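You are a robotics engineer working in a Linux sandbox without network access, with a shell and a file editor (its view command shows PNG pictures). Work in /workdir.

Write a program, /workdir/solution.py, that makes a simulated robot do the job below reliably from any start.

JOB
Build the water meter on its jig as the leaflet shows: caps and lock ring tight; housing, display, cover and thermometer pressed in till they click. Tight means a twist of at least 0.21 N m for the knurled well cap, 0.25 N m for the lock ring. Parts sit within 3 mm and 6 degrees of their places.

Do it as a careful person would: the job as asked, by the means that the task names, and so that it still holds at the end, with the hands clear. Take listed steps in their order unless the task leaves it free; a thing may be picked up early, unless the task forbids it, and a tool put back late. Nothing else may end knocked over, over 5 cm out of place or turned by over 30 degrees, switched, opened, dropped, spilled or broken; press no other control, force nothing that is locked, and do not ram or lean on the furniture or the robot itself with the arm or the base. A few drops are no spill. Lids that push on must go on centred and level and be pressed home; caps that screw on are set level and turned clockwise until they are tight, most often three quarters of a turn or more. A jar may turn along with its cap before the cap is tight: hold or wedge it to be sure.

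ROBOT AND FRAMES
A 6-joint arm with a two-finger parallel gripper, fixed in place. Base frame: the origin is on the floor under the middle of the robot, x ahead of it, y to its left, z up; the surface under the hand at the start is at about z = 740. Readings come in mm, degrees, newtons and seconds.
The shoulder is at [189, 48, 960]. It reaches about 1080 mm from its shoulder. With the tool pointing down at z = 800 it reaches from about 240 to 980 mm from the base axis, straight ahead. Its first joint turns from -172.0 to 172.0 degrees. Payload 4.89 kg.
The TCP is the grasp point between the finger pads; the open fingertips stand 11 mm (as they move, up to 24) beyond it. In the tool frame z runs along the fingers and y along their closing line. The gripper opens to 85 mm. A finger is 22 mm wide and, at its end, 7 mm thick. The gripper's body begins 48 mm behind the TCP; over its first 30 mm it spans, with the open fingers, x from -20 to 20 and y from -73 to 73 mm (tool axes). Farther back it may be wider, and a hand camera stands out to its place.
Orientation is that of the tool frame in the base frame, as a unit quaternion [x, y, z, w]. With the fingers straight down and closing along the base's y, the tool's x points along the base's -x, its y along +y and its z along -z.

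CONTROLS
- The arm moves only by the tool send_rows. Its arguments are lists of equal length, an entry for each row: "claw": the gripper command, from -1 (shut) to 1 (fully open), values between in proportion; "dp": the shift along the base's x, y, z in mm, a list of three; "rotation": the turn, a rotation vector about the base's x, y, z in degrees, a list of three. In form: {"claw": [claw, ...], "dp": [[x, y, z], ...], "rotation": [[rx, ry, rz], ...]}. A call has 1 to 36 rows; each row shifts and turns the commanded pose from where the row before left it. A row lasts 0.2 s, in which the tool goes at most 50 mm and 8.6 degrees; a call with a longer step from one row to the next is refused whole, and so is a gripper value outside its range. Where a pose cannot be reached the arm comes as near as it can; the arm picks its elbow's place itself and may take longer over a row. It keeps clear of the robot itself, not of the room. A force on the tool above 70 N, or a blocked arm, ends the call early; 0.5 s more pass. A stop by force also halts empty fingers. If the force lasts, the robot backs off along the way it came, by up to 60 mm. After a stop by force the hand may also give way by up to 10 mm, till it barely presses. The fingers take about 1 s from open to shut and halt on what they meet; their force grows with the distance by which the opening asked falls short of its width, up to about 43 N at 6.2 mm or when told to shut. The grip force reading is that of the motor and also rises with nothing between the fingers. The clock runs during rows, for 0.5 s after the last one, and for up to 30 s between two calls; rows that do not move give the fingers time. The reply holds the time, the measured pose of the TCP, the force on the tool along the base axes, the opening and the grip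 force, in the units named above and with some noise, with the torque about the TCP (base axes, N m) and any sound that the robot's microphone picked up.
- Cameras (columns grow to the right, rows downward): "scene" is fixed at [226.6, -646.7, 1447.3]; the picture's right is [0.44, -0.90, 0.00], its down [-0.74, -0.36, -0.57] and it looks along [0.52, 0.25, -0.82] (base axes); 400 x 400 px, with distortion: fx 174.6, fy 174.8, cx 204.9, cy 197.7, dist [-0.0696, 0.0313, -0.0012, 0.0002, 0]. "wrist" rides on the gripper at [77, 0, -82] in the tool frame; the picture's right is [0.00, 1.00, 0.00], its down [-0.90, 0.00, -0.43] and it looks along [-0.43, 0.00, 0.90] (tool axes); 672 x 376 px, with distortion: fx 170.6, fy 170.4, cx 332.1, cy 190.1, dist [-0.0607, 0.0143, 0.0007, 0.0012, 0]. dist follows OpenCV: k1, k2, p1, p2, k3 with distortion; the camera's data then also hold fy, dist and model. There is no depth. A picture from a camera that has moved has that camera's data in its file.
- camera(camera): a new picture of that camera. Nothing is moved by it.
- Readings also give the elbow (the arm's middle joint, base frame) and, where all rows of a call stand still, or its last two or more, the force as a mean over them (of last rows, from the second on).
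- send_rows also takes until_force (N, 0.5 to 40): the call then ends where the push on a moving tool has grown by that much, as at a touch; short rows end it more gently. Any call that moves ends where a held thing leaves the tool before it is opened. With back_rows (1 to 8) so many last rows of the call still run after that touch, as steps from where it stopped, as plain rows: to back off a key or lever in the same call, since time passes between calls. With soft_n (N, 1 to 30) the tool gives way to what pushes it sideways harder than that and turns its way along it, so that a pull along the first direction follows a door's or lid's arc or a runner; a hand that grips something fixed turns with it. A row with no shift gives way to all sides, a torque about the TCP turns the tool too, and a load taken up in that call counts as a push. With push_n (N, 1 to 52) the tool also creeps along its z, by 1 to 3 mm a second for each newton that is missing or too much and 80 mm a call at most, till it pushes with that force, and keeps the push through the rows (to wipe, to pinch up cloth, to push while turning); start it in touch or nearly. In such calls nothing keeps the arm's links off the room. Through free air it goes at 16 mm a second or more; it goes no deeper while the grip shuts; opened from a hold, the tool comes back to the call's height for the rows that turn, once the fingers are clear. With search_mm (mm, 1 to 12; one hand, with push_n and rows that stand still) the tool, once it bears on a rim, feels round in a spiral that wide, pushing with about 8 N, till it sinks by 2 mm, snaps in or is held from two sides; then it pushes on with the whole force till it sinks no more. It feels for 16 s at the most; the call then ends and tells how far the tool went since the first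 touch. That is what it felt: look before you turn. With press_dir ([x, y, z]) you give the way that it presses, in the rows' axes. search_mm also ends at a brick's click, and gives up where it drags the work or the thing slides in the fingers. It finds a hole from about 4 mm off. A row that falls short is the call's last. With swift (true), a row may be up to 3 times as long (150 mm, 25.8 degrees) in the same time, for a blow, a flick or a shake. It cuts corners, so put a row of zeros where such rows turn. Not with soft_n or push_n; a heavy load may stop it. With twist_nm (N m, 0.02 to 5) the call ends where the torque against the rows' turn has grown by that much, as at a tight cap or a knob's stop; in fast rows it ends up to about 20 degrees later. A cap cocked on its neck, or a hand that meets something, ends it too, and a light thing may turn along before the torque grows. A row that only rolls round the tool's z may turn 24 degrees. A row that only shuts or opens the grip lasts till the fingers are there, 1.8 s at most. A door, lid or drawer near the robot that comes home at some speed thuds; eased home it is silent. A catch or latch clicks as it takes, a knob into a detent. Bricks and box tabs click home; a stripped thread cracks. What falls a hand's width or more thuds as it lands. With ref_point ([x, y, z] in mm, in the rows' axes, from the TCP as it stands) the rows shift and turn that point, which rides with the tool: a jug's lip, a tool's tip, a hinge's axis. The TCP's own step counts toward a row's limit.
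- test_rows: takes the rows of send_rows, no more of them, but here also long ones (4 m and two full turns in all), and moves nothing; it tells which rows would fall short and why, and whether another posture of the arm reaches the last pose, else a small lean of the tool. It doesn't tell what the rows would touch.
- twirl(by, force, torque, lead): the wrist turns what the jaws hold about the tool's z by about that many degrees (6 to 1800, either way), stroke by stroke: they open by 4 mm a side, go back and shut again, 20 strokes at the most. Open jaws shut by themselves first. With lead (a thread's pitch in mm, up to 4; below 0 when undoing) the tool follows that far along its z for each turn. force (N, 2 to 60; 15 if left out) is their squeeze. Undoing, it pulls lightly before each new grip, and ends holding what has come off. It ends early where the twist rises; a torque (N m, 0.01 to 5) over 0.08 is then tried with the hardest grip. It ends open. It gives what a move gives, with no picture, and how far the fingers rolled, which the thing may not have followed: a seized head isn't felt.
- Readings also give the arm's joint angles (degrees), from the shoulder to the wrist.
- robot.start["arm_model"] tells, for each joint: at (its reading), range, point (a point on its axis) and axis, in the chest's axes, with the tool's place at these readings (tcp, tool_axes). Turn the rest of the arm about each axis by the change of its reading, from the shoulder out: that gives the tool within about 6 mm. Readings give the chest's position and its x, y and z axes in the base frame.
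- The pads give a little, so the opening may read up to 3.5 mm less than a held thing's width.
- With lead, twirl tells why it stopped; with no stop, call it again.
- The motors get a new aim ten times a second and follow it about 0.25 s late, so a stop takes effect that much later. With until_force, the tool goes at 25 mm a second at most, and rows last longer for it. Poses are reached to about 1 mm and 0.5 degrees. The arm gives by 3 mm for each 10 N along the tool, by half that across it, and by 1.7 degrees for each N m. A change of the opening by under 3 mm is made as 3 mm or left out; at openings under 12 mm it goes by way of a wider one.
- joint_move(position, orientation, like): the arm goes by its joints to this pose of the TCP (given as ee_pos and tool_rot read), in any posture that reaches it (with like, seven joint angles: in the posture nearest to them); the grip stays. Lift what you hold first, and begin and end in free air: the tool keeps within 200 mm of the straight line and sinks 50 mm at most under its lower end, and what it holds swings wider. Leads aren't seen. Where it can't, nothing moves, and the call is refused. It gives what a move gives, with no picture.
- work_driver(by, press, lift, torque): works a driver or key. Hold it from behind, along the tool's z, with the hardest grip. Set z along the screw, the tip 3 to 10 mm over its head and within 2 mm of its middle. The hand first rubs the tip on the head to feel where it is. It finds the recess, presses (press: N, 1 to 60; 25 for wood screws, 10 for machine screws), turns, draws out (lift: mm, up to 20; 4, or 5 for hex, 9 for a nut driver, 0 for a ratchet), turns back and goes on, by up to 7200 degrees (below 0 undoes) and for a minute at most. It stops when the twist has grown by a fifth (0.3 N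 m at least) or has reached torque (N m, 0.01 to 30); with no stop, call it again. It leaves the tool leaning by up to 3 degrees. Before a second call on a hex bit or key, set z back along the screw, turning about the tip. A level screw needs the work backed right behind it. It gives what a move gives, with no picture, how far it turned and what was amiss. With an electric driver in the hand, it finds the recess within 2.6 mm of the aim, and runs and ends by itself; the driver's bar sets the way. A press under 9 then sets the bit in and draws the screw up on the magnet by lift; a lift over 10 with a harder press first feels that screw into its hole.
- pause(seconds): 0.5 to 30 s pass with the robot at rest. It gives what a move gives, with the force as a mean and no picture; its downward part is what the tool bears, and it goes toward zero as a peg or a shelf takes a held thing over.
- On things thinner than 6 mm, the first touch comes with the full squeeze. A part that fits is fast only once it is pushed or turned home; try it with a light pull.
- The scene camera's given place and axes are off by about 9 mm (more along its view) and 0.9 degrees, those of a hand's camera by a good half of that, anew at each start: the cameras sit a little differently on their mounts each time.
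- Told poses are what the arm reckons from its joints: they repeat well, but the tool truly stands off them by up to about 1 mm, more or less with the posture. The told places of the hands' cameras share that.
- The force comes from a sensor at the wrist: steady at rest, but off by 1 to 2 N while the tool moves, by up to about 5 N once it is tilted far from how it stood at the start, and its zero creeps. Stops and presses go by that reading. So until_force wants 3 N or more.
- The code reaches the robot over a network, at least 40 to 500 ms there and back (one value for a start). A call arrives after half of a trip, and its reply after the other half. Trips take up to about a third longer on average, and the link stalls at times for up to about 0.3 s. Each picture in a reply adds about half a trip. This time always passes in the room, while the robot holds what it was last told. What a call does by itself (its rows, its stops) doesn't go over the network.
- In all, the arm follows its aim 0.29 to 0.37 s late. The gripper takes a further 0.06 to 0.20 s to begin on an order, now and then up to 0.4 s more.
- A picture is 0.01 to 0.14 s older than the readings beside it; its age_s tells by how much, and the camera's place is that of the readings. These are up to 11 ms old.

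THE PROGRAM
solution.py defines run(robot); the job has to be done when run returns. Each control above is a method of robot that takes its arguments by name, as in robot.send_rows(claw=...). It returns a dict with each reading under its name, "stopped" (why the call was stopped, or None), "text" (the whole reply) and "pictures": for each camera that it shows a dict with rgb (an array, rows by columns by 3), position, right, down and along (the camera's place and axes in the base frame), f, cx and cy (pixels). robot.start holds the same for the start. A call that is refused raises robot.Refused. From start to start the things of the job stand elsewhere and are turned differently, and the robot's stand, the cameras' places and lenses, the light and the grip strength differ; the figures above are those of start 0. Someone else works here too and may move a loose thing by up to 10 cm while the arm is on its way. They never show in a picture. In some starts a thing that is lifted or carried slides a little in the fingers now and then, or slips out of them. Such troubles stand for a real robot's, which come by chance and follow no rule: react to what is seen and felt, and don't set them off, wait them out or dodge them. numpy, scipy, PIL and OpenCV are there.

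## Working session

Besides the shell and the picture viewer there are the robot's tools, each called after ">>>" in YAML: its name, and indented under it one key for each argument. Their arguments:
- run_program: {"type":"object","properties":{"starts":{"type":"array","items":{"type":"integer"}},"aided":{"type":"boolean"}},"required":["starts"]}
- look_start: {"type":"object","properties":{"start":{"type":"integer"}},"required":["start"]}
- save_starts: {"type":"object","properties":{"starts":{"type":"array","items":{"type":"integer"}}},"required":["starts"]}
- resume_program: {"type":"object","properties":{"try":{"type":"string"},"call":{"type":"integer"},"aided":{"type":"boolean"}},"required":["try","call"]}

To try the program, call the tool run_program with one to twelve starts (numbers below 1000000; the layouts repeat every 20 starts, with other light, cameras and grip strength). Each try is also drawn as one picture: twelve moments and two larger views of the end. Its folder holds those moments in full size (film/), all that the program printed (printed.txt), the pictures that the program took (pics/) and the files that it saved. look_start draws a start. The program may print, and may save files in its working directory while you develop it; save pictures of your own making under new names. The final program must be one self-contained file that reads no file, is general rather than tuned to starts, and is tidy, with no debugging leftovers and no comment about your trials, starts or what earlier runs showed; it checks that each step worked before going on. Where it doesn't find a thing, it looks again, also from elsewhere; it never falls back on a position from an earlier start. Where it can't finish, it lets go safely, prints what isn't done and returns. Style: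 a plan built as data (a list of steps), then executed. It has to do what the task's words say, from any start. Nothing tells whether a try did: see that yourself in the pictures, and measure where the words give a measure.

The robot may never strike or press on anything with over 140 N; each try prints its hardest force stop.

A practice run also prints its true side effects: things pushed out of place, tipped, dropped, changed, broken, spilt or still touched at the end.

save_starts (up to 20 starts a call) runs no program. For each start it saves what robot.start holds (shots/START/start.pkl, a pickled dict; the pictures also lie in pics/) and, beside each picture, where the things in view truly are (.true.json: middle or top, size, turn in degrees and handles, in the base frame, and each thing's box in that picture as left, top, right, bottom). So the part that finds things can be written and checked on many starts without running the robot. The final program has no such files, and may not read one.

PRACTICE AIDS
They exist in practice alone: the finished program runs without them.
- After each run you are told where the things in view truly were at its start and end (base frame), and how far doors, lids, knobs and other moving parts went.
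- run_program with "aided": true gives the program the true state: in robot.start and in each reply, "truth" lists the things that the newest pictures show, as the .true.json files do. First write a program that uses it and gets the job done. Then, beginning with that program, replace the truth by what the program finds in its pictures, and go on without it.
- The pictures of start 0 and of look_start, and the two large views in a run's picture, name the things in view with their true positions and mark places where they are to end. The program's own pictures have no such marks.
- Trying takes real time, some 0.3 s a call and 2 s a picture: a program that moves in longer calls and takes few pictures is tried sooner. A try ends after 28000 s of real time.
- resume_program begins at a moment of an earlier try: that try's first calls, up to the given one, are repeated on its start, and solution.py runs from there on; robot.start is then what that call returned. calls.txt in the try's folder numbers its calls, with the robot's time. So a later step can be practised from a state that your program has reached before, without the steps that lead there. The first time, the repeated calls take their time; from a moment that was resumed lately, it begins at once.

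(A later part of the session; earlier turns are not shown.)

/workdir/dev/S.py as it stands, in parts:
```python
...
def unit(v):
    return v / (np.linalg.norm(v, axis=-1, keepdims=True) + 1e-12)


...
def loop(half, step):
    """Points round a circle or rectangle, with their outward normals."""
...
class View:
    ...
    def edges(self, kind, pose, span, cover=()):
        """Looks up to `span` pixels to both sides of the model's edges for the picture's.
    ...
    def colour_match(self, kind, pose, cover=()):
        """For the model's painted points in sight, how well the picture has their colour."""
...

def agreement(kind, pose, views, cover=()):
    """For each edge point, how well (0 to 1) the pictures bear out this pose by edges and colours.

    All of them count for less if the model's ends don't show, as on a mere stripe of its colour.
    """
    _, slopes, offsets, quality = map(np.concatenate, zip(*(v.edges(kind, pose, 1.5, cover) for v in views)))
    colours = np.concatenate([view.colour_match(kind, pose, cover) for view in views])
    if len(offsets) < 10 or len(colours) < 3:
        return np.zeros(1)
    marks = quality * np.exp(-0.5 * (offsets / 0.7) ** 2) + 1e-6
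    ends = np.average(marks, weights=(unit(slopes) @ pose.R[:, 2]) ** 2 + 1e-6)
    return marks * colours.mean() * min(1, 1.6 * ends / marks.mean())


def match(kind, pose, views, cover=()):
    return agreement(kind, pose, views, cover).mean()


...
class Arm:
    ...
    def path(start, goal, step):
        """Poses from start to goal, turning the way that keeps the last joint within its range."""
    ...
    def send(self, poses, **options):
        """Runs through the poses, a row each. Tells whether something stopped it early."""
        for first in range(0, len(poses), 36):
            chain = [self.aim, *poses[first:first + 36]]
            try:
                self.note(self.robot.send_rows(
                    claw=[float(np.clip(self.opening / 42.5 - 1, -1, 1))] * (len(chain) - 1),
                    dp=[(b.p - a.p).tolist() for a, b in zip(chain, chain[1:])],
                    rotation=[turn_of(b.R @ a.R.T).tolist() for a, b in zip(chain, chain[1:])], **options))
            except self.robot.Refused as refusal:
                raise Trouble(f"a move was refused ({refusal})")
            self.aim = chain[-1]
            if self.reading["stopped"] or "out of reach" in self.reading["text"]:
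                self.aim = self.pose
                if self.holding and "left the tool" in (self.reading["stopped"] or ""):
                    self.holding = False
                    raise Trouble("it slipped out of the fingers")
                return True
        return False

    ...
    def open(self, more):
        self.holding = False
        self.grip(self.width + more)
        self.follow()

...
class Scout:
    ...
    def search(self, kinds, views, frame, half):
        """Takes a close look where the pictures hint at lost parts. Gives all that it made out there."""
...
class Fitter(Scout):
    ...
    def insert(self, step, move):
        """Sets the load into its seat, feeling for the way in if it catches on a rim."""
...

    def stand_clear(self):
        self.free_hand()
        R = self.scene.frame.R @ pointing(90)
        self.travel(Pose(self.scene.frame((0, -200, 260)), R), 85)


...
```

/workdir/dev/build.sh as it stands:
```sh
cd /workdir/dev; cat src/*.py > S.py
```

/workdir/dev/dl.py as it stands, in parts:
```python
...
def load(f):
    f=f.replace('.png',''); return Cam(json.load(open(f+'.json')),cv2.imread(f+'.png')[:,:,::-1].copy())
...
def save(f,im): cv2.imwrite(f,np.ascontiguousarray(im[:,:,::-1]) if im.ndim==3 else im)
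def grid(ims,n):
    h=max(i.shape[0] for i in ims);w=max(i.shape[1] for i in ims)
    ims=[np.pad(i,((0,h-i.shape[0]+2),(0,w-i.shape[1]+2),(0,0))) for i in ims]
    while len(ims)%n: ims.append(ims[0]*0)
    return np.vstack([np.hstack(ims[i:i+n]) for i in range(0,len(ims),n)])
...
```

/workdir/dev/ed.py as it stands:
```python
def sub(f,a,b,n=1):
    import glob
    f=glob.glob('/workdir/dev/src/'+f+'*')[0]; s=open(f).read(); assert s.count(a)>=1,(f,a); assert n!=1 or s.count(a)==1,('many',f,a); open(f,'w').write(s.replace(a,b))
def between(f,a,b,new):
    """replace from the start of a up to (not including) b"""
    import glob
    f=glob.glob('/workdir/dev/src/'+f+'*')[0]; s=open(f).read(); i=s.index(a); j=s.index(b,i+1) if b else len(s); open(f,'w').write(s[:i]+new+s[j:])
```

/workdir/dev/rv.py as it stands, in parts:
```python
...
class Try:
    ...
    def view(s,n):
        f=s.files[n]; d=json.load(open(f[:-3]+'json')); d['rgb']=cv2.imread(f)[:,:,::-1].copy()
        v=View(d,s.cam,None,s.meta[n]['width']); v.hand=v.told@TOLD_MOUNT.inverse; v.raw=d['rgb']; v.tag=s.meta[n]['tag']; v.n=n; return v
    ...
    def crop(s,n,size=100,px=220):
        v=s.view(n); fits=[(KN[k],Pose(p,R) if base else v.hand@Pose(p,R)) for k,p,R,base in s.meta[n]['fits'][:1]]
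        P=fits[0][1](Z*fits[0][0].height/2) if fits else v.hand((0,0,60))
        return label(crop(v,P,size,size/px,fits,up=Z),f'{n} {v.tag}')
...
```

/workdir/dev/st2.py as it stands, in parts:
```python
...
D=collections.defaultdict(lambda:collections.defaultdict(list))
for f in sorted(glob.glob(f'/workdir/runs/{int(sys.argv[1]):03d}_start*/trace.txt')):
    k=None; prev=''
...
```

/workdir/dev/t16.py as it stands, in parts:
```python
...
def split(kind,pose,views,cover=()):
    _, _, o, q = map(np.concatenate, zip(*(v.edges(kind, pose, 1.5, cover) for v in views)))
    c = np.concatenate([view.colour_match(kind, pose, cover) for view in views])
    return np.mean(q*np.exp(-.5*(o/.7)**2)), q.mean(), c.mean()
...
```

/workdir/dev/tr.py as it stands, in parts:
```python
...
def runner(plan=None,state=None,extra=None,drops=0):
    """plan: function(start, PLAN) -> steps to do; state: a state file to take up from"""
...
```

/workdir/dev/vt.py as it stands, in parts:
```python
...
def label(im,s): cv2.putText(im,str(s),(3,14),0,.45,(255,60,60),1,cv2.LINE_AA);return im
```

```bash
cd /workdir/dev; python3 t31.py 19:140 19:147 19:153 17:133 > o1.txt & python3 t31.py 19:148 19:150 19:159 17:130 > o2.txt; wait; cat o1.txt o2.txt > o_before.txt; python3 - <<'E'
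from ed import *
between('c_','def agreement(','def match(','''def agreement(kind, pose, views, cover=()):
    """For each edge point, how well (0 to 1) the pictures bear out this pose by edges and colours.

    All count for less if the edges of one direction are missing, as on a mere stripe of its colour.
    """
    _, slopes, offsets, quality = map(np.concatenate, zip(*(v.edges(kind, pose, 1.5, cover) for v in views)))
    colours = np.concatenate([view.colour_match(kind, pose, cover) for view in views])
    if len(offsets) < 10 or len(colours) < 3:
        return np.zeros(1)
    marks = quality * np.exp(-0.5 * (offsets / 0.7) ** 2) + 1e-6
    facing = (unit(slopes) @ loop((1,), 1)[1].T) ** 4
    weakest = np.min((marks @ facing + 3 * marks.mean()) / (facing.sum(0) + 3))
    return marks * colours.mean() * min(1, 1.25 * weakest / marks.mean())


''')
E
sh build.sh; python3 t31.py 19:140 19:147 19:153 17:133 > o1.txt & python3 t31.py 19:148 19:150 19:159 17:130 > o2.txt; wait; cat o1.txt o2.txt > o_after.txt; python3 - <<'E'
import re,numpy as np
def L(f): return [[(m[0],float(m[1]) if m[1]!='-' else np.nan,float(m[2])) for m in re.findall(r'\|(\w+) ([\d.-]+)/([\d.]+)',l)] for l in open(f)]
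a,b=L('o_before.txt'),L('o_after.txt')
for i in range(18):
    x=np.array([r[i][1:] for r in a]); y=np.array([r[i][1:] for r in b])
    print(a[0][i][0],'hover min',np.nanmin(x[:,0]),'->',np.nanmin(y[:,0]),'check min',x[:,1].min(),'->',y[:,1].min(),end=' | \n'[i%2*2:][:3] if 0 else '\n')
E
```

```text
stra hover min 0.41 -> 0.4 check min 0.32 -> 0.32
cart hover min 0.51 -> 0.51 check min 0.31 -> 0.29
cap hover min 0.55 -> 0.55 check min 0.44 -> 0.44
cap hover min 0.52 -> 0.52 check min 0.4 -> 0.4
cham hover min 0.56 -> 0.56 check min 0.44 -> 0.44
impe hover min 0.36 -> 0.33 check min 0.37 -> 0.37
seal hover min 0.55 -> 0.55 check min 0.25 -> 0.25
magn hover min 0.29 -> 0.29 check min 0.34 -> 0.34
bell hover min 0.44 -> 0.44 check min 0.43 -> 0.43
ring hover min 0.57 -> 0.57 check min 0.57 -> 0.57
ring hover min 0.44 -> 0.44 check min 0.42 -> 0.42
hous hover min 0.47 -> 0.47 check min 0.47 -> 0.47
cell hover min 0.55 -> 0.55 check min 0.52 -> 0.52
cell hover min 0.47 -> 0.47 check min 0.49 -> 0.49
boar hover min 0.47 -> 0.47 check min 0.43 -> 0.43
bloc hover min 0.65 -> 0.65 check min 0.63 -> 0.63
ther hover min 0.48 -> 0.48 check min 0.49 -> 0.48
cove hover min 0.52 -> 0.52 check min 0.49 -> 0.46
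```

```bash
cd /workdir/dev; (python3 mock.py 17 122 > o1.txt 2>&1 &) ; python3 mock.py 19 144 bearings; grep "^part" /tmp/mock/x_start144/trace.txt | grep -i "strainer\|magnet\|None\|t[1-9]"; python3 mock.py 19 148 bearings; grep "^part" /tmp/mock/x_start148/trace.txt | grep -i "strainer\|magnet\|None\|t[1-9]"; while pgrep -f "mock.py 17" >/dev/null; do sleep 5; done; cat o1.txt; grep "^part" /tmp/mock/x_start122/trace.txt | grep -i "strainer\|magnet\|None\|t[1-9]"
```

```text
['19', '144', 'bearings'] 57 s 
part mesh strainer [-225.9   74.9   -0. ] y-0 t0.0
part drive magnet [ 279.5 -187.2    4. ] y-0 t0.0
part plug-in thermometer [ 298.5 -128.5   11. ] y-25 t90.0
['19', '148', 'bearings'] 101 s 
part mesh strainer [-217.9   85.5   -0. ] y0 t0.0
part drive magnet [267.  -71.1   4. ] y-0 t0.0
part lithium cell [ 230.  -183.8    7.2] y-100 t90.0
part display block [158.2 -89.6   1.1] y163 t6.3
part plug-in thermometer [ 271.5 -110.4   11. ] y-96 t90.0
The water meter is built.
['17', '122'] 160 s 
part mesh strainer [-262.1    2.5    4. ] y-0 t0.0
part drive magnet [132.7 -44.5   0. ] y0 t0.0
part plug-in thermometer [ 247.1 -208.     7. ] y-99 t90.0
```

```bash
cd /workdir; cat solution.py; cat > solution.py <<'E'
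import sys
sys.path.insert(0, "/workdir/dev")
import tr
run = tr.runner(drops=0.42)
E
cp -r dev/src dev/src_020
```

```text
import sys
sys.path.insert(0, "/workdir/dev")
import tr
run = tr.runner()
```

>>> run_program:
  starts: [161,162,164,165,166,168,170,171,173,175,176,179]
  aided: true

```text
start 161: the program ran to its end; ended at 2784 s after 1003 calls; force stops 0; side effects: none; picture: runs/020_start161/film.png
truly, at the start (base frame, mm): mesh strainer middle [859.0, -109.0, 763.0], turned 153.0 degrees; non-return cartridge middle [602.0, -33.0, 759.0], turned -100.0 degrees; measuring chamber middle [740.0, -84.0, 763.0], turned -132.0 degrees; impeller middle [813.0, 32.0, 771.0], turned 117.0 degrees; drive magnet middle [472.0, -295.0, 748.0], turned -31.0 degrees; bowl seal middle [799.0, 106.0, 752.0], turned -132.0 degrees; sealing bell middle [739.0, 40.0, 759.0], turned -132.0 degrees; shield ring middle [426.0, -199.0, 746.0], turned 56.0 degrees; lithium cell middle [315.0, -470.0, 757.0], turned 142.0 degrees; lithium cell middle [271.0, -313.0, 753.0], turned -156.0 degrees; meter circuit board middle [299.0, -401.0, 759.0], turned -135.0 degrees; knurled well cap middle [863.0, -21.0, 755.0], turned -58.0 degrees; knurled well cap middle [628.0, 49.0, 751.0], turned 61.0 degrees; lock ring middle [678.0, -27.0, 756.0], turned -132.0 degrees; head housing middle [461.0, -438.0, 763.0], turned -135.0 degrees; display block middle [345.0, -296.0, 752.0], turned -135.0 degrees
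truly, at the end (base frame, mm): non-return cartridge middle [593.0, -270.0, 785.0], turned -39.0 degrees; measuring chamber middle [740.0, -84.0, 763.0], turned -132.0 degrees; impeller middle [813.0, 32.0, 771.0], turned 117.0 degrees; drive magnet middle [472.0, -295.0, 748.0], turned -31.0 degrees; bowl seal middle [799.0, 106.0, 752.0], turned -132.0 degrees; sealing bell middle [739.0, 40.0, 759.0], turned -132.0 degrees; shield ring middle [426.0, -199.0, 746.0], turned 56.0 degrees; lithium cell middle [315.0, -470.0, 757.0], turned 142.0 degrees; lithium cell middle [271.0, -313.0, 753.0], turned -156.0 degrees; meter circuit board middle [299.0, -401.0, 759.0], turned -135.0 degrees; knurled well cap middle [673.0, -190.0, 796.0], turned -61.0 degrees; knurled well cap middle [592.0, 3.0, 751.0], turned -145.0 degrees; lock ring middle [678.0, -27.0, 756.0], turned -132.0 degrees; head housing middle [461.0, -438.0, 763.0], turned -135.0 degrees; display block middle [345.0, -296.0, 752.0], turned -135.0 degrees; head cover middle [387.0, -489.0, 764.0], turned -135.0 degrees
knurled well cap: it slipped out of the fingers
knurled well cap: it slipped out of the fingers
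knurled well cap: it is not where it was
knurled well cap: it is not where it was
knurled well cap: there is no room to take it
knurled well cap: there is no room to take it
knurled well cap: it is not where it was
knurled well cap: it is not where it was
knurled well cap: it is not where it was
knurled well cap: it is not where it was
knurled well cap: there is no room to take it
Stopped: the knurled well cap could not be fitted.
Not done: knurled well cap, measuring chamber, impeller, bowl seal, drive magnet, sealing bell, lock ring, shield ring, head housing, lithium cell, lithium cell, meter circuit board, display block, plug-in thermometer, head cover

start 162: the program ran to its end; ended at 1870 s after 745 calls; force stops 0; side effects: none; picture: runs/020_start162/film.png
truly, at the start (base frame, mm): mesh strainer middle [855.0, -152.0, 763.0], turned 140.0 degrees; non-return cartridge middle [864.0, -102.0, 763.0], turned -38.0 degrees; measuring chamber middle [775.0, -156.0, 763.0], turned -103.0 degrees; impeller middle [812.0, -60.0, 771.0], turned -140.0 degrees; bowl seal middle [800.0, 42.0, 752.0], turned -130.0 degrees; sealing bell middle [813.0, -224.0, 759.0], turned 20.0 degrees; shield ring middle [425.0, -465.0, 750.0], turned -122.0 degrees; lithium cell middle [555.0, -572.0, 753.0], turned -7.0 degrees; lithium cell middle [396.0, -328.0, 753.0], turned -71.0 degrees; meter circuit board middle [334.0, -507.0, 759.0], turned -135.0 degrees; knurled well cap middle [873.0, -12.0, 755.0], turned -139.0 degrees; knurled well cap middle [748.0, -20.0, 755.0], turned 12.0 degrees; lock ring middle [684.0, -96.0, 756.0], turned -130.0 degrees; head housing middle [503.0, -519.0, 763.0], turned -152.0 degrees; display block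 middle [472.0, -407.0, 752.0], turned -2.0 degrees; head cover middle [423.0, -595.0, 764.0], turned -135.0 degrees
truly, at the end (base frame, mm): non-return cartridge middle [629.0, -376.0, 785.0], turned 22.0 degrees; measuring chamber middle [775.0, -156.0, 763.0], turned -103.0 degrees; impeller middle [812.0, -60.0, 771.0], turned -140.0 degrees; drive magnet middle [543.0, -398.0, 744.0], turned 120.0 degrees; bowl seal middle [800.0, 42.0, 752.0], turned -130.0 degrees; sealing bell middle [813.0, -224.0, 759.0], turned 20.0 degrees; shield ring middle [425.0, -465.0, 750.0], turned -122.0 degrees; lithium cell middle [555.0, -572.0, 753.0], turned -7.0 degrees; lithium cell middle [396.0, -328.0, 753.0], turned -71.0 degrees; meter circuit board middle [334.0, -507.0, 759.0], turned -135.0 degrees; knurled well cap middle [708.0, -297.0, 796.0], turned -151.0 degrees; knurled well cap middle [671.0, -142.0, 762.0], turned 13.0 degrees; lock ring middle [684.0, -96.0, 756.0], turned -130.0 degrees; head housing middle [503.0, -519.0, 763.0], turned -152.0 degrees; display block middle [472.0, -407.0, 752.0], turned -2.0 degrees; head cover middle [423.0, -595.0, 764.0], turned -135.0 degrees
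mesh strainer: it slipped out of the fingers
knurled well cap: it slipped out of the fingers
knurled well cap: it is not where it was
knurled well cap: it is not where it was
knurled well cap: it is not where it was
knurled well cap: it is not where it was
knurled well cap: it is not where it was
knurled well cap: it is not where it was
knurled well cap: it is not where it was
knurled well cap: it is not where it was
knurled well cap: it is not where it was
Stopped: the knurled well cap could not be fitted.
Not done: knurled well cap, measuring chamber, impeller, bowl seal, drive magnet, sealing bell, lock ring, shield ring, head housing, lithium cell, lithium cell, meter circuit board, display block, plug-in thermometer, head cover

start 164: the program ran to its end; ended at 2087 s after 707 calls; force stops 0; side effects: none; picture: runs/020_start164/film.png
truly, at the start (base frame, mm): mesh strainer middle [881.0, -300.0, 759.0], turned 152.0 degrees; non-return cartridge middle [868.0, -250.0, 763.0], turned 133.0 degrees; measuring chamber middle [752.0, -221.0, 763.0], turned 31.0 degrees; impeller middle [810.0, -248.0, 771.0], turned 61.0 degrees; drive magnet middle [338.0, -471.0, 748.0], turned -59.0 degrees; bowl seal middle [821.0, -14.0, 752.0], turned -135.0 degrees; sealing bell middle [776.0, -119.0, 759.0], turned 106.0 degrees; shield ring middle [493.0, -528.0, 750.0], turned -102.0 degrees; lithium cell middle [465.0, -393.0, 753.0], turned -44.0 degrees; lithium cell middle [266.0, -536.0, 757.0], turned 148.0 degrees; meter circuit board middle [302.0, -585.0, 759.0], turned -133.0 degrees; knurled well cap middle [991.0, -172.0, 751.0], turned -162.0 degrees; knurled well cap middle [938.0, -119.0, 755.0], turned 128.0 degrees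; lock ring middle [869.0, -162.0, 756.0], turned -61.0 degrees; head housing middle [455.0, -605.0, 763.0], turned -133.0 degrees; display block middle [507.0, -424.0, 748.0], turned -35.0 degrees
truly, at the end (base frame, mm): mesh strainer middle [868.0, -392.0, 748.0], turned -119.0 degrees; non-return cartridge middle [868.0, -250.0, 763.0], turned 133.0 degrees; measuring chamber middle [752.0, -221.0, 763.0], turned 31.0 degrees; impeller middle [810.0, -248.0, 771.0], turned 61.0 degrees; drive magnet middle [338.0, -471.0, 748.0], turned -59.0 degrees; bowl seal middle [821.0, -14.0, 752.0], turned -135.0 degrees; sealing bell middle [776.0, -119.0, 759.0], turned 106.0 degrees; shield ring middle [493.0, -528.0, 750.0], turned -102.0 degrees; lithium cell middle [465.0, -393.0, 753.0], turned -44.0 degrees; lithium cell middle [266.0, -536.0, 757.0], turned 148.0 degrees; meter circuit board middle [302.0, -585.0, 759.0], turned -133.0 degrees; knurled well cap middle [991.0, -172.0, 751.0], turned -162.0 degrees; knurled well cap middle [938.0, -119.0, 755.0], turned 128.0 degrees; lock ring middle [869.0, -162.0, 756.0], turned -61.0 degrees; head housing middle [455.0, -605.0, 763.0], turned -133.0 degrees; display block middle [507.0, -424.0, 748.0], turned -35.0 degrees
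mesh strainer: it slipped out of the fingers
mesh strainer: there is no room to take it
mesh strainer: there is no room to take it
mesh strainer: there is no room to take it
mesh strainer: there is no room to take it
mesh strainer: there is no room to take it
mesh strainer: it is not where it was
mesh strainer: there is no room to take it
mesh strainer: there is no room to take it
mesh strainer: there is no room to take it
Stopped: the mesh strainer could not be fitted.
Not done: mesh strainer, non-return cartridge, knurled well cap, knurled well cap, measuring chamber, impeller, bowl seal, drive magnet, sealing bell, lock ring, shield ring, head housing, lithium cell, lithium cell, meter circuit board, display block, plug-in thermometer, head cover

start 165: the program ran to its end; ended at 970 s after 441 calls; force stops 0; side effects: none; picture: runs/020_start165/film.png
truly, at the start (base frame, mm): mesh strainer middle [903.0, -52.0, 763.0], turned 80.0 degrees; non-return cartridge middle [810.0, -125.0, 763.0], turned 36.0 degrees; measuring chamber middle [876.0, -140.0, 763.0], turned -38.0 degrees; impeller middle [1061.0, -142.0, 767.0], turned -121.0 degrees; drive magnet middle [537.0, -451.0, 748.0], turned -84.0 degrees; bowl seal middle [908.0, 42.0, 752.0], turned -138.0 degrees; sealing bell middle [841.0, -19.0, 759.0], turned -138.0 degrees; shield ring middle [596.0, -463.0, 750.0], turned -147.0 degrees; lithium cell middle [573.0, -425.0, 757.0], turned 71.0 degrees; lithium cell middle [704.0, -479.0, 753.0], turned 117.0 degrees; meter circuit board middle [435.0, -549.0, 759.0], turned -135.0 degrees; knurled well cap middle [934.0, -102.0, 755.0], turned 143.0 degrees; knurled well cap middle [1001.0, -54.0, 755.0], turned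 142.0 degrees; lock ring middle [775.0, -80.0, 756.0], turned -138.0 degrees; head housing middle [608.0, -593.0, 763.0], turned -50.0 degrees; display block middle [465.0, -449.0, 752.0], turned -19.0 degrees
truly, at the end (base frame, mm): knurled well cap middle [778.0, -295.0, 796.0], turned 136.0 degrees; knurled well cap middle [700.0, -375.0, 796.0], turned 167.0 degrees; lock ring middle [739.0, -335.0, 806.0], turned -144.0 degrees; head housing middle [739.0, -335.0, 839.0], turned 45.0 degrees; display block middle [739.0, -336.0, 862.0], turned -135.0 degrees; head cover middle [739.0, -335.0, 856.0], turned -135.0 degrees; plug-in thermometer middle [682.0, -393.0, 803.0], turned 179.0 degrees; meter body jig middle [739.0, -335.0, 771.0], turned -135.0 degrees; wet parts tray middle [898.0, -81.0, 745.0], turned -138.0 degrees; head parts tray middle [530.0, -538.0, 748.0], turned -135.0 degrees
impeller: it slipped out of the fingers
The water meter is built.

start 166: the program ran to its end; ended at 3085 s after 908 calls; force stops 0; side effects: none; picture: runs/020_start166/film.png
truly, at the start (base frame, mm): mesh strainer middle [925.0, 15.0, 763.0], turned 149.0 degrees; non-return cartridge middle [805.0, -43.0, 763.0], turned 129.0 degrees; measuring chamber middle [739.0, -57.0, 763.0], turned -128.0 degrees; impeller middle [761.0, 11.0, 771.0], turned -40.0 degrees; drive magnet middle [366.0, -337.0, 748.0], turned 137.0 degrees; bowl seal middle [785.0, 137.0, 752.0], turned -128.0 degrees; sealing bell middle [717.0, 79.0, 759.0], turned 80.0 degrees; shield ring middle [504.0, -351.0, 750.0], turned 45.0 degrees; lithium cell middle [469.0, -240.0, 753.0], turned -97.0 degrees; lithium cell middle [251.0, -335.0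, 753.0], turned 71.0 degrees; meter circuit board middle [299.0, -421.0, 759.0], turned -133.0 degrees; knurled well cap middle [843.0, 68.0, 755.0], turned -27.0 degrees; knurled well cap middle [906.0, 58.0, 755.0], turned -92.0 degrees; lock ring middle [673.0, -5.0, 756.0], turned -128.0 degrees; head housing middle [448.0, -421.0, 763.0], turned -8.0 degrees; display block middle [346.0, -380.0, 752.0], turned -53.0 degrees
truly, at the end (base frame, mm): mesh strainer middle [672.0, -190.0, 785.0], turned 134.0 degrees; non-return cartridge middle [712.0, -50.0, 751.0], turned 6.0 degrees; measuring chamber middle [739.0, -57.0, 763.0], turned -128.0 degrees; impeller middle [761.0, 11.0, 771.0], turned -40.0 degrees; drive magnet middle [366.0, -337.0, 748.0], turned 137.0 degrees; bowl seal middle [785.0, 137.0, 752.0], turned -128.0 degrees; sealing bell middle [717.0, 79.0, 759.0], turned 80.0 degrees; shield ring middle [504.0, -351.0, 750.0], turned 45.0 degrees; lithium cell middle [469.0, -240.0, 753.0], turned -97.0 degrees; lithium cell middle [251.0, -335.0, 753.0], turned 71.0 degrees; meter circuit board middle [299.0, -421.0, 759.0], turned -133.0 degrees; knurled well cap middle [843.0, 68.0, 755.0], turned -27.0 degrees; knurled well cap middle [906.0, 58.0, 755.0], turned -92.0 degrees; lock ring middle [673.0, -4.0, 756.0], turned -128.0 degrees; head housing middle [448.0, -421.0, 763.0], turned -8.0 degrees; display block middle [346.0, -380.0, 752.0], turned -53.0 degrees
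non-return cartridge: it slipped out of the fingers
non-return cartridge: there is no room to take it
non-return cartridge: there is no room to take it
non-return cartridge: there is no room to take it
non-return cartridge: there is no room to take it
non-return cartridge: there is no room to take it
non-return cartridge: there is no room to take it
non-return cartridge: there is no room to take it
non-return cartridge: there is no room to take it
non-return cartridge: there is no room to take it
Stopped: the non-return cartridge could not be fitted.
Not done: non-return cartridge, knurled well cap, knurled well cap, measuring chamber, impeller, bowl seal, drive magnet, sealing bell, lock ring, shield ring, head housing, lithium cell, lithium cell, meter circuit board, display block, plug-in thermometer, head cover

start 168: the program ran to its end; ended at 3020 s after 968 calls; force stops 0; side effects: none; picture: runs/020_start168/film.png
truly, at the start (base frame, mm): mesh strainer middle [848.0, -278.0, 759.0], turned -45.0 degrees; non-return cartridge middle [691.0, -35.0, 759.0], turned 23.0 degrees; measuring chamber middle [862.0, -182.0, 763.0], turned -80.0 degrees; impeller middle [811.0, -148.0, 771.0], turned -72.0 degrees; drive magnet middle [394.0, -510.0, 748.0], turned 100.0 degrees; bowl seal middle [784.0, -24.0, 752.0], turned -135.0 degrees; sealing bell middle [658.0, -130.0, 759.0], turned 80.0 degrees; shield ring middle [490.0, -550.0, 750.0], turned -140.0 degrees; lithium cell middle [332.0, -393.0, 747.0], turned 39.0 degrees; lithium cell middle [328.0, -521.0, 757.0], turned -65.0 degrees; meter circuit board middle [280.0, -555.0, 759.0], turned -140.0 degrees; knurled well cap middle [742.0, -100.0, 755.0], turned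 46.0 degrees; knurled well cap middle [902.0, -143.0, 755.0], turned -135.0 degrees; lock ring middle [721.0, -220.0, 756.0], turned 17.0 degrees; head housing middle [429.0, -594.0, 763.0], turned -140.0 degrees; display block middle [458.0, -419.0, 750.0], turned 28.0 degrees
truly, at the end (base frame, mm): mesh strainer middle [861.0, -378.0, 747.0], turned -89.0 degrees; non-return cartridge middle [691.0, -35.0, 759.0], turned 23.0 degrees; measuring chamber middle [862.0, -182.0, 763.0], turned -80.0 degrees; impeller middle [811.0, -148.0, 771.0], turned -72.0 degrees; drive magnet middle [394.0, -510.0, 748.0], turned 100.0 degrees; bowl seal middle [784.0, -24.0, 752.0], turned -135.0 degrees; sealing bell middle [658.0, -130.0, 759.0], turned 80.0 degrees; shield ring middle [490.0, -550.0, 750.0], turned -140.0 degrees; lithium cell middle [332.0, -393.0, 747.0], turned 39.0 degrees; lithium cell middle [328.0, -521.0, 757.0], turned -65.0 degrees; meter circuit board middle [282.0, -555.0, 759.0], turned -142.0 degrees; knurled well cap middle [742.0, -100.0, 755.0], turned 46.0 degrees; knurled well cap middle [902.0, -143.0, 755.0], turned -135.0 degrees; lock ring middle [721.0, -220.0, 756.0], turned 17.0 degrees; head housing middle [429.0, -594.0, 763.0], turned -140.0 degrees; display block middle [458.0, -419.0, 750.0], turned 28.0 degrees
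mesh strainer: it slipped out of the fingers
mesh strainer: there is no room to take it
mesh strainer: there is no room to take it
mesh strainer: there is no room to take it
mesh strainer: there is no room to take it
mesh strainer: it is not where it was
mesh strainer: there is no room to take it
mesh strainer: there is no room to take it
mesh strainer: the fingers did not close on it
mesh strainer: it is not where it was
Stopped: the mesh strainer could not be fitted.
Not done: mesh strainer, non-return cartridge, knurled well cap, knurled well cap, measuring chamber, impeller, bowl seal, drive magnet, sealing bell, lock ring, shield ring, head housing, lithium cell, lithium cell, meter circuit board, display block, plug-in thermometer, head cover

start 170: the program ran to its end; ended at 5045 s after 1494 calls; force stops 0; side effects: none; picture: runs/020_start170/film.png
truly, at the start (base frame, mm): mesh strainer middle [738.0, -187.0, 763.0], turned -178.0 degrees; non-return cartridge middle [715.0, -279.0, 759.0], turned 142.0 degrees; measuring chamber middle [656.0, -167.0, 763.0], turned 150.0 degrees; impeller middle [627.0, -107.0, 771.0], turned 112.0 degrees; drive magnet middle [422.0, -354.0, 744.0], turned 76.0 degrees; bowl seal middle [734.0, 37.0, 752.0], turned -139.0 degrees; sealing bell middle [712.0, -72.0, 759.0], turned -156.0 degrees; shield ring middle [446.0, -450.0, 750.0], turned 97.0 degrees; lithium cell middle [273.0, -423.0, 757.0], turned -144.0 degrees; lithium cell middle [375.0, -401.0, 757.0], turned -38.0 degrees; meter circuit board middle [229.0, -490.0, 759.0], turned -139.0 degrees; knurled well cap middle [616.0, -38.0, 755.0], turned 145.0 degrees; knurled well cap middle [765.0, -130.0, 755.0], turned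 -155.0 degrees; lock ring middle [835.0, -80.0, 756.0], turned 35.0 degrees; head housing middle [380.0, -524.0, 763.0], turned -139.0 degrees; display block middle [373.0, -283.0, 748.0], turned 9.0 degrees
truly, at the end (base frame, mm): lithium cell middle [542.0, -280.0, 837.0], turned 125.0 degrees; meter circuit board middle [561.0, -301.0, 857.0], turned 45.0 degrees; knurled well cap middle [522.0, -340.0, 796.0], turned 26.0 degrees; knurled well cap middle [601.0, -261.0, 796.0], turned 107.0 degrees; lock ring middle [562.0, -300.0, 806.0], turned 27.0 degrees; head housing middle [562.0, -300.0, 839.0], turned -135.0 degrees; display block middle [489.0, -319.0, 762.0], turned 139.0 degrees; head cover middle [312.0, -584.0, 764.0], turned -139.0 degrees; plug-in thermometer middle [300.0, -353.0, 751.0], turned 132.0 degrees; meter body jig middle [562.0, -300.0, 771.0], turned -135.0 degrees; wet parts tray middle [722.0, -86.0, 745.0], turned -139.0 degrees; head parts tray middle [325.0, -485.0, 748.0], turned -139.0 degrees
measuring chamber: it slipped out of the fingers
impeller: it slipped out of the fingers
drive magnet: it does not go in
shield ring: it slipped out of the fingers
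head housing: it slipped out of the fingers
lithium cell: it slipped out of the fingers
lithium cell: it slipped out of the fingers
display block: it slipped out of the fingers
display block: there is no room to take it
display block: there is no room to take it
display block: the fingers did not close on it
display block: the fingers did not close on it
display block: the fingers did not close on it
display block: the fingers did not close on it
display block: the fingers did not close on it
display block: the fingers did not close on it
display block: the fingers did not close on it
Stopped: the display block could not be fitted.
Not done: display block, plug-in thermometer, head cover

start 171: the program ran to its end; ended at 2163 s after 694 calls; force stops 0; side effects: none; picture: runs/020_start171/film.png
truly, at the start (base frame, mm): mesh strainer middle [883.0, -30.0, 759.0], turned 115.0 degrees; non-return cartridge middle [719.0, -74.0, 763.0], turned 49.0 degrees; measuring chamber middle [674.0, -38.0, 763.0], turned -134.0 degrees; impeller middle [765.0, 11.0, 771.0], turned -152.0 degrees; drive magnet middle [283.0, -437.0, 748.0], turned -44.0 degrees; bowl seal middle [739.0, 169.0, 752.0], turned -132.0 degrees; sealing bell middle [678.0, 103.0, 759.0], turned -132.0 degrees; shield ring middle [457.0, -307.0, 750.0], turned 170.0 degrees; lithium cell middle [325.0, -255.0, 757.0], turned -107.0 degrees; lithium cell middle [434.0, -482.0, 753.0], turned -66.0 degrees; meter circuit board middle [264.0, -366.0, 759.0], turned -135.0 degrees; knurled well cap middle [782.0, 125.0, 755.0], turned -32.0 degrees; knurled well cap middle [831.0, 57.0, 755.0], turned 16.0 degrees; lock ring middle [617.0, 36.0, 756.0], turned -132.0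 degrees; head housing middle [416.0, -390.0, 763.0], turned -135.0 degrees; display block middle [383.0, -167.0, 750.0], turned 73.0 degrees
truly, at the end (base frame, mm): mesh strainer middle [637.0, -155.0, 785.0], turned 64.0 degrees; non-return cartridge middle [558.0, -234.0, 785.0], turned 109.0 degrees; measuring chamber middle [674.0, -38.0, 763.0], turned -134.0 degrees; impeller middle [765.0, 11.0, 771.0], turned -152.0 degrees; drive magnet middle [283.0, -437.0, 748.0], turned -44.0 degrees; bowl seal middle [739.0, 169.0, 752.0], turned -132.0 degrees; sealing bell middle [678.0, 103.0, 759.0], turned -132.0 degrees; shield ring middle [457.0, -307.0, 750.0], turned 170.0 degrees; lithium cell middle [325.0, -255.0, 757.0], turned -107.0 degrees; lithium cell middle [434.0, -482.0, 753.0], turned -66.0 degrees; meter circuit board middle [264.0, -366.0, 759.0], turned -135.0 degrees; knurled well cap middle [782.0, 125.0, 755.0], turned -32.0 degrees; knurled well cap middle [646.0, -73.0, 751.0], turned 158.0 degrees; lock ring middle [617.0, 36.0, 756.0], turned -132.0 degrees; head housing middle [416.0, -390.0, 763.0], turned -135.0 degrees; display block middle [383.0, -167.0, 750.0], turned 73.0 degrees
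mesh strainer: it slipped out of the fingers
knurled well cap: it slipped out of the fingers
knurled well cap: there is no room to take it
knurled well cap: there is no room to take it
knurled well cap: there is no room to take it
knurled well cap: there is no room to take it
knurled well cap: there is no room to take it
knurled well cap: there is no room to take it
knurled well cap: there is no room to take it
knurled well cap: there is no room to take it
knurled well cap: there is no room to take it
Stopped: the knurled well cap could not be fitted.
Not done: knurled well cap, knurled well cap, measuring chamber, impeller, bowl seal, drive magnet, sealing bell, lock ring, shield ring, head housing, lithium cell, lithium cell, meter circuit board, display block, plug-in thermometer, head cover

start 173: the program ran to its end; ended at 3338 s after 1073 calls; force stops 0; side effects: none; picture: runs/020_start173/film.png
truly, at the start (base frame, mm): mesh strainer middle [950.0, -180.0, 759.0], turned -115.0 degrees; non-return cartridge middle [912.0, -218.0, 759.0], turned -116.0 degrees; measuring chamber middle [756.0, -142.0, 763.0], turned -51.0 degrees; impeller middle [779.0, -241.0, 771.0], turned -175.0 degrees; drive magnet middle [425.0, -354.0, 748.0], turned 152.0 degrees; bowl seal middle [819.0, 11.0, 752.0], turned -135.0 degrees; sealing bell middle [768.0, -57.0, 759.0], turned 158.0 degrees; shield ring middle [571.0, -506.0, 750.0], turned -102.0 degrees; lithium cell middle [559.0, -412.0, 753.0], turned -66.0 degrees; lithium cell middle [423.0, -446.0, 757.0], turned -50.0 degrees; meter circuit board middle [329.0, -513.0, 759.0], turned -139.0 degrees; knurled well cap middle [875.0, -82.0, 755.0], turned -43.0 degrees; knurled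 well cap middle [895.0, -127.0, 755.0], turned -130.0 degrees; lock ring middle [692.0, -116.0, 756.0], turned -135.0 degrees; head housing middle [466.0, -536.0, 763.0], turned -162.0 degrees; display block middle [306.0, -420.0, 750.0], turned 114.0 degrees
truly, at the end (base frame, mm): mesh strainer middle [708.0, -296.0, 785.0], turned -129.0 degrees; measuring chamber middle [756.0, -142.0, 763.0], turned -51.0 degrees; impeller middle [779.0, -238.0, 771.0], turned -164.0 degrees; drive magnet middle [425.0, -354.0, 748.0], turned 152.0 degrees; bowl seal middle [819.0, 11.0, 752.0], turned -135.0 degrees; sealing bell middle [768.0, -57.0, 759.0], turned 158.0 degrees; shield ring middle [571.0, -506.0, 750.0], turned -102.0 degrees; lithium cell middle [559.0, -412.0, 753.0], turned -66.0 degrees; lithium cell middle [423.0, -446.0, 757.0], turned -50.0 degrees; meter circuit board middle [329.0, -513.0, 759.0], turned -139.0 degrees; knurled well cap middle [875.0, -82.0, 755.0], turned -43.0 degrees; knurled well cap middle [895.0, -127.0, 755.0], turned -130.0 degrees; lock ring middle [692.0, -116.0, 756.0], turned -135.0 degrees; head housing middle [466.0, -536.0, 763.0], turned -162.0 degrees; display block middle [306.0, -420.0, 750.0], turned 114.0 degrees; head cover middle [384.0, -595.0, 764.0], turned -139.0 degrees
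mesh strainer: it slipped out of the fingers
non-return cartridge: it slipped out of the fingers
non-return cartridge: there is no room to take it
non-return cartridge: the non-return cartridge is nowhere in sight
non-return cartridge: it is not where it was
non-return cartridge: there is no room to take it
non-return cartridge: there is no room to take it
non-return cartridge: there is no room to take it
non-return cartridge: there is no room to take it
non-return cartridge: there is no room to take it
non-return cartridge: the non-return cartridge is nowhere in sight
Stopped: the non-return cartridge could not be fitted.
Not done: non-return cartridge, knurled well cap, knurled well cap, measuring chamber, impeller, bowl seal, drive magnet, sealing bell, lock ring, shield ring, head housing, lithium cell, lithium cell, meter circuit board, display block, plug-in thermometer, head cover

start 175: the program ran to its end; ended at 765 s after 359 calls; force stops 0; side effects: none; picture: runs/020_start175/film.png
truly, at the start (base frame, mm): mesh strainer middle [966.0, -165.0, 759.0], turned 70.0 degrees; non-return cartridge middle [741.0, 19.0, 759.0], turned 26.0 degrees; measuring chamber middle [751.0, -175.0, 763.0], turned -135.0 degrees; impeller middle [815.0, -156.0, 771.0], turned -41.0 degrees; drive magnet middle [471.0, -315.0, 744.0], turned -154.0 degrees; bowl seal middle [819.0, 11.0, 752.0], turned -135.0 degrees; sealing bell middle [774.0, -57.0, 759.0], turned 10.0 degrees; shield ring middle [427.0, -547.0, 750.0], turned 132.0 degrees; lithium cell middle [556.0, -406.0, 753.0], turned -59.0 degrees; lithium cell middle [529.0, -366.0, 753.0], turned 164.0 degrees; meter circuit board middle [346.0, -561.0, 759.0], turned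 -138.0 degrees; knurled well cap middle [905.0, -239.0, 751.0], turned -141.0 degrees; knurled well cap middle [893.0, -107.0, 755.0], turned 113.0 degrees; lock ring middle [692.0, -116.0, 756.0], turned -135.0 degrees; head housing middle [509.0, -612.0, 763.0], turned -48.0 degrees; display block middle [374.0, -483.0, 752.0], turned -47.0 degrees
truly, at the end (base frame, mm): measuring chamber middle [668.0, -337.0, 793.0], turned -150.0 degrees; impeller middle [669.0, -336.0, 806.0], turned -53.0 degrees; drive magnet middle [471.0, -315.0, 744.0], turned -154.0 degrees; bowl seal middle [693.0, -234.0, 752.0], turned -133.0 degrees; sealing bell middle [774.0, -57.0, 759.0], turned 10.0 degrees; shield ring middle [427.0, -547.0, 750.0], turned 132.0 degrees; lithium cell middle [556.0, -406.0, 753.0], turned -59.0 degrees; lithium cell middle [529.0, -366.0, 753.0], turned 164.0 degrees; meter circuit board middle [346.0, -561.0, 759.0], turned -138.0 degrees; knurled well cap middle [708.0, -296.0, 796.0], turned -123.0 degrees; knurled well cap middle [629.0, -376.0, 796.0], turned 137.0 degrees; lock ring middle [691.0, -116.0, 756.0], turned -135.0 degrees; head housing middle [509.0, -612.0, 763.0], turned -48.0 degrees; display block middle [374.0, -483.0, 752.0], turned -47.0 degrees; head cover middle [430.0, -655.0, 764.0], turned -138.0 degrees; plug-in thermometer middle [509.0, -478.0, 751.0], turned -161.0 degrees
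knurled well cap: it slipped out of the fingers
knurled well cap: it slipped out of the fingers
impeller: it slipped out of the fingers
bowl seal: it slipped out of the fingers
bowl seal: the bowl seal is nowhere in sight
bowl seal: the bowl seal is nowhere in sight
Stopped: the bowl seal could not be fitted.
Not done: bowl seal, drive magnet, sealing bell, lock ring, shield ring, head housing, lithium cell, lithium cell, meter circuit board, display block, plug-in thermometer, head cover

start 176: the program ran to its end; ended at 1035 s after 297 calls; force stops 0; side effects: none; picture: runs/020_start176/film.png
truly, at the start (base frame, mm): mesh strainer middle [744.0, -306.0, 763.0], turned 145.0 degrees; non-return cartridge middle [717.0, -276.0, 763.0], turned -166.0 degrees; measuring chamber middle [776.0, -202.0, 763.0], turned -105.0 degrees; impeller middle [761.0, -135.0, 771.0], turned -176.0 degrees; drive magnet middle [458.0, -530.0, 748.0], turned 176.0 degrees; bowl seal middle [795.0, -44.0, 752.0], turned -148.0 degrees; sealing bell middle [718.0, -92.0, 759.0], turned -148.0 degrees; shield ring middle [501.0, -578.0, 750.0], turned 171.0 degrees; lithium cell middle [392.0, -371.0, 753.0], turned -8.0 degrees; lithium cell middle [179.0, -549.0, 753.0], turned 62.0 degrees; meter circuit board middle [264.0, -578.0, 759.0], turned -135.0 degrees; knurled well cap middle [826.0, -158.0, 755.0], turned -145.0 degrees; knurled well cap middle [833.0, -93.0, 755.0], turned 70.0 degrees; lock ring middle [641.0, -139.0, 756.0], turned -148.0 degrees; head housing middle [416.0, -602.0, 763.0], turned -135.0 degrees; display block middle [286.0, -484.0, 752.0], turned 13.0 degrees
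truly, at the end (base frame, mm): mesh strainer middle [637.0, -367.0, 785.0], turned 130.0 degrees; non-return cartridge middle [601.0, -398.0, 793.0], turned 116.0 degrees; measuring chamber middle [776.0, -202.0, 763.0], turned -105.0 degrees; impeller middle [690.0, -172.0, 771.0], turned -171.0 degrees; bowl seal middle [795.0, -44.0, 752.0], turned -148.0 degrees; sealing bell middle [718.0, -92.0, 759.0], turned -148.0 degrees; shield ring middle [501.0, -578.0, 750.0], turned 171.0 degrees; lithium cell middle [392.0, -371.0, 753.0], turned -8.0 degrees; lithium cell middle [179.0, -549.0, 753.0], turned 62.0 degrees; meter circuit board middle [264.0, -578.0, 759.0], turned -135.0 degrees; knurled well cap middle [826.0, -158.0, 755.0], turned -145.0 degrees; knurled well cap middle [833.0, -93.0, 755.0], turned 70.0 degrees; lock ring middle [641.0, -139.0, 756.0], turned -148.0 degrees; head housing middle [416.0, -602.0, 763.0], turned -135.0 degrees; display block middle [286.0, -484.0, 752.0], turned 13.0 degrees; head cover middle [352.0, -666.0, 764.0], turned -135.0 degrees
non-return cartridge: it slipped out of the fingers
non-return cartridge: the non-return cartridge is nowhere in sight
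non-return cartridge: the non-return cartridge is nowhere in sight
Stopped: the non-return cartridge could not be fitted.
Not done: non-return cartridge, knurled well cap, knurled well cap, measuring chamber, impeller, bowl seal, drive magnet, sealing bell, lock ring, shield ring, head housing, lithium cell, lithium cell, meter circuit board, display block, plug-in thermometer, head cover

start 179: the program ran to its end; ended at 4756 s after 1397 calls; force stops 0; side effects: none; picture: runs/020_start179/film.png
truly, at the start (base frame, mm): non-return cartridge middle [1030.0, -107.0, 763.0], turned 52.0 degrees; measuring chamber middle [944.0, -62.0, 763.0], turned 28.0 degrees; impeller middle [943.0, -172.0, 771.0], turned 161.0 degrees; drive magnet middle [450.0, -346.0, 744.0], turned -92.0 degrees; bowl seal middle [946.0, 81.0, 752.0], turned -137.0 degrees; sealing bell middle [888.0, -13.0, 759.0], turned -127.0 degrees; shield ring middle [604.0, -380.0, 750.0], turned 44.0 degrees; lithium cell middle [552.0, -370.0, 757.0], turned 174.0 degrees; lithium cell middle [579.0, -624.0, 753.0], turned 97.0 degrees; meter circuit board middle [441.0, -472.0, 759.0], turned -135.0 degrees; knurled well cap middle [890.0, -127.0, 755.0], turned 146.0 degrees; knurled well cap middle [1078.0, -47.0, 755.0], turned -84.0 degrees; lock ring middle [813.0, -55.0, 756.0], turned -30.0 degrees; head housing middle [607.0, -504.0, 763.0], turned -21.0 degrees; display block middle [589.0, -300.0, 749.0], turned 154.0 degrees; head cover middle [529.0, -560.0, 764.0], turned -135.0 degrees
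truly, at the end (base frame, mm): measuring chamber middle [775.0, -301.0, 793.0], turned -57.0 degrees; impeller middle [775.0, -301.0, 806.0], turned 108.0 degrees; drive magnet middle [775.0, -301.0, 828.0], turned -77.0 degrees; bowl seal middle [775.0, -301.0, 804.0], turned 132.0 degrees; sealing bell middle [815.0, -192.0, 764.0], turned -129.0 degrees; shield ring middle [604.0, -380.0, 750.0], turned 44.0 degrees; lithium cell middle [552.0, -370.0, 757.0], turned 174.0 degrees; lithium cell middle [579.0, -624.0, 753.0], turned 97.0 degrees; meter circuit board middle [441.0, -472.0, 759.0], turned -135.0 degrees; knurled well cap middle [814.0, -261.0, 796.0], turned 150.0 degrees; knurled well cap middle [735.0, -341.0, 796.0], turned -86.0 degrees; lock ring middle [813.0, -55.0, 756.0], turned -30.0 degrees; head housing middle [607.0, -504.0, 763.0], turned -21.0 degrees; display block middle [589.0, -300.0, 749.0], turned 154.0 degrees; head cover middle [529.0, -560.0, 764.0], turned -135.0 degrees; plug-in thermometer middle [502.0, -497.0, 751.0], turned 127.0 degrees
knurled well cap: it slipped out of the fingers
measuring chamber: it slipped out of the fingers
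impeller: it is not where it was
bowl seal: it slipped out of the fingers
sealing bell: it slipped out of the fingers
sealing bell: it is not where it was
sealing bell: there is no room to take it
sealing bell: there is no room to take it
sealing bell: the fingers did not close on it
sealing bell: there is no room to take it
sealing bell: there is no room to take it
sealing bell: there is no room to take it
sealing bell: there is no room to take it
sealing bell: there is no room to take it
Stopped: the sealing bell could not be fitted.
Not done: sealing bell, lock ring, shield ring, head housing, lithium cell, lithium cell, meter circuit board, display block, plug-in thermometer, head cover
```

```bash
cd /workdir/dev; cat > dv.py <<'E'
"""drop digest: dv.py run [start..] -> for each drop: where, where it landed, first verdicts"""
import sys,re,glob
for d in sorted(glob.glob(f'/workdir/runs/{int(sys.argv[1]):03d}_start*')):
    s=d.split('start')[-1]
    if len(sys.argv)>2 and s not in sys.argv[2:]: continue
    L=[re.sub(r'\s+',' ',l.strip()) for l in open(d+'/trace.txt')]; kind=''
    for i,l in enumerate(L):
        if l.startswith('=='): kind=l.split(' real')[0].split()[-1]; k0=i
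        if 'left the tool' in l and l.startswith('#'):
            end=next((j for j in range(i,len(L)) if L[j].startswith(('==','stand_clear'))),len(L)); seg=L[i:end]
            tr=[x.split('TRUE')[1] for x in seg if 'TRUE' in x]
            pos=re.search(r'\[[^\]]*\]',l).group(0); n=l.split()[0]
            t0=float(l.split()[1][1:]); t1=[float(x.split()[1][1:]) for x in seg if re.match(r'#\d+ t\d',x)][-1]
            ok=end<len(L) and (L[end].startswith('==') or kind=='cover')
            print(s,kind,n,'at',pos,'->',tr[0] if tr else '?','|',sum(x.startswith('!!') for x in seg)-1,'troubles',f'{t1-t0:.0f}s','ok' if ok else 'FAIL')
E
python3 dv.py 20
```

```text
161 cap #79 at [-141. 4.8 93.7] ->  [-236.7 7.1][ 4. 26.] y84 t0 [-193.5 -201.4][ 0. 23.] y-164 t0 | 0 troubles 200s ok
161 cap #165 at [-194. -201.2 93.6] ->  [-56.4 -0.6][45. 68.] y74 t0 [-135.5 -194.3][ 0. 22.] y-10 t180 | 10 troubles 2375s FAIL
162 strainer #46 at [-132.5 1.2 113. ] ->  [-227.2 3.3][ 4. 42.] y-94 t0 | 0 troubles 86s ok
162 cap #141 at [-21.1 -37.7 112.1] ->  [-56.1 0.5][45. 68.] y-16 t0 [-139.5 -135.3][11. 34.] y148 t180 | 10 troubles 1497s FAIL
164 strainer #44 at [-79.7 9.8 116.9] ->  [-151.2 130.2][-3. 18.] y16 t90 | 10 troubles 1958s FAIL
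165 impeller #201 at [-250.9 59.4 120.9] ->  [-360.4 88.1][ 0. 54.] y24 t0 | 0 troubles 58s ok
166 cartridge #70 at [ 27.6 -1.1 127.4] ->  [-183.6 -70.5][ 1. 22.] y141 t90 | 10 troubles 2819s FAIL
168 strainer #55 at [-217.1 84.8 113.6] ->  [-157.1 165.7][-2. 17.] y46 t90 | 10 troubles 2834s FAIL
170 chamber #168 at [ 0.2 -0.4 125.5] ->  [0.7 0.4][34. 72.] y-91 t0 | 0 troubles 36s ok
170 impeller #185 at [-182.2 -91.5 120.2] ->  [-179.6 -88.1][ 4. 58.] y-101 t0 | 0 troubles 51s ok
170 ring #319 at [ 78.2 9.8 117.2] ->  [128. 10.3][ 0. 12.] y-98 t0 | 0 troubles 114s ok
170 housing #363 at [287.5 30. 82.3] ->  [287.1 29.4][ 4. 42.] y-5 t0 | 0 troubles 74s ok
170 cell #395 at [ 68. -2.4 168.8] ->  [ 290.7 -116.9][ 4. 29.] y-9 t0 [152.7 86. ][-3. 17.] y86 t90 | 0 troubles 196s ok
170 cell #470 at [185.2 -84.3 99.8] ->  [313.3 -91.5][ 2. 31.] y168 t165 [ 0. 27.9][ 84. 109.] y33 t0 | 0 troubles 215s ok
170 block #582 at [ 44.9 -53.8 160.2] ->  [ 64.4 -37.8][14. 31.] y-86 t180 | 10 troubles 3558s FAIL
171 strainer #69 at [-56.5 -0.1 116.9] ->  [-170.9 114.5][ 0. 15.] y-153 t90 | 0 troubles 258s ok
171 cap #168 at [-55.9 0.2 108.5] ->  [-355.6 -95.4][ 4. 26.] y103 t0 [-119.4 -51.7][ 0. 22.] y-67 t180 | 10 troubles 1557s FAIL
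173 strainer #45 at [-79.2 3.1 117.5] ->  [-167.9 38. ][ 4. 42.] y6 t0 | 0 troubles 84s ok
173 cartridge #81 at [-28.9 23.3 128.1] ->  [-143.2 35.9][ 3. 20.] y15 t90 | 8 troubles 3102s FAIL
175 cap #71 at [-236.5 97.8 93.8] ->  [-234.9 97.2][ 0. 23.] y-9 t0 [-321.2 -3.2][ 4. 26.] y-112 t0 | 0 troubles 140s ok
175 cap #134 at [-147.3 -1.7 102.6] ->  [-56.7 -0.3][45. 68.] y12 t0 [-251.2 -2.5][ 4. 26.] y-98 t0 | 0 troubles 158s ok
175 impeller #217 at [-101.4 -11.8 139.3] ->  [-195.3 -21.6][ 4. 58.] y97 t0 | 0 troubles 59s ok
175 seal #249 at [ -0.5 0.7 127.9] ->  [-89.9 -54.8][-3. 28.] y2 t24 | 1 troubles 170s FAIL
176 cartridge #70 at [ 55.7 -1. 127.5] ->  [-8.1 -3.8][34. 72.] y-109 t0 | 1 troubles 794s FAIL
179 cap #139 at [ -24. -137.2 95.3] ->  [-55.7 -0.3][45. 68.] y-75 t0 [-109.5 -96.4][ 0. 23.] y29 t0 | 0 troubles 152s ok
179 chamber #203 at [-130.9 -22.4 133.3] ->  [-258. 23.8][-3. 49.] y-23 t90 | 0 troubles 223s ok
179 seal #290 at [ 0.3 1.6 128.1] ->  [-28.9 -10.2][67. 79.] y-17 t6 | 0 troubles 51s ok
179 bell #337 at [-25.8 -10.8 146.2] ->  [-105.2 -48.3][-4. 51.] y6 t23 | 10 troubles 3746s FAIL
```

```bash
cd /workdir/dev; cat > t47.py <<'E'
"""t47.py run start:KIND:n ... : the closest picture (at or after call n) of where the part truly is"""
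from rv import *
ims=[]; run=sys.argv[1]
for a in sys.argv[2:]:
    s,name,n=a.split(':'); k=getattr(S,name); t=Try(run,s); best=[]
    for m,e in t.meta.items():
        if not int(n)<=m<int(n)+70: continue
        X_=[x for x in e['truth'] if x['name']==k.name and not (k is CAP and x['foot_top_z'][0]>780)]
        X_=sorted(X_,key=lambda x:-x['tilt'])[:1]
        for x in X_:
            d=json.load(open(t.files[m][:-3]+'json')); r=np.array(x['centre'])-d['position']
            best.append((np.linalg.norm(r)/max(.1,unit(r)@d['along'])**3,m,x))
    best.sort(key=lambda b:b[0]); _,m,x=best[0]
    ims.append(label(crop(t.view(m),x['centre'],190,190/300,[],up=Z),f'{s} #{m} t{x["tilt"]}'))
dl.save('a.png',dl.grid(ims,4))
E
python3 t47.py 20 161:CAP:166 162:CAP:142 164:STRAINER:45 166:CARTRIDGE:71 168:STRAINER:56 170:DISPLAY:583 171:CAP:169 173:CARTRIDGE:82 175:SEAL:250 176:CARTRIDGE:71 179:BELL:338 179:SEAL:291
```

```text
(no output)
```

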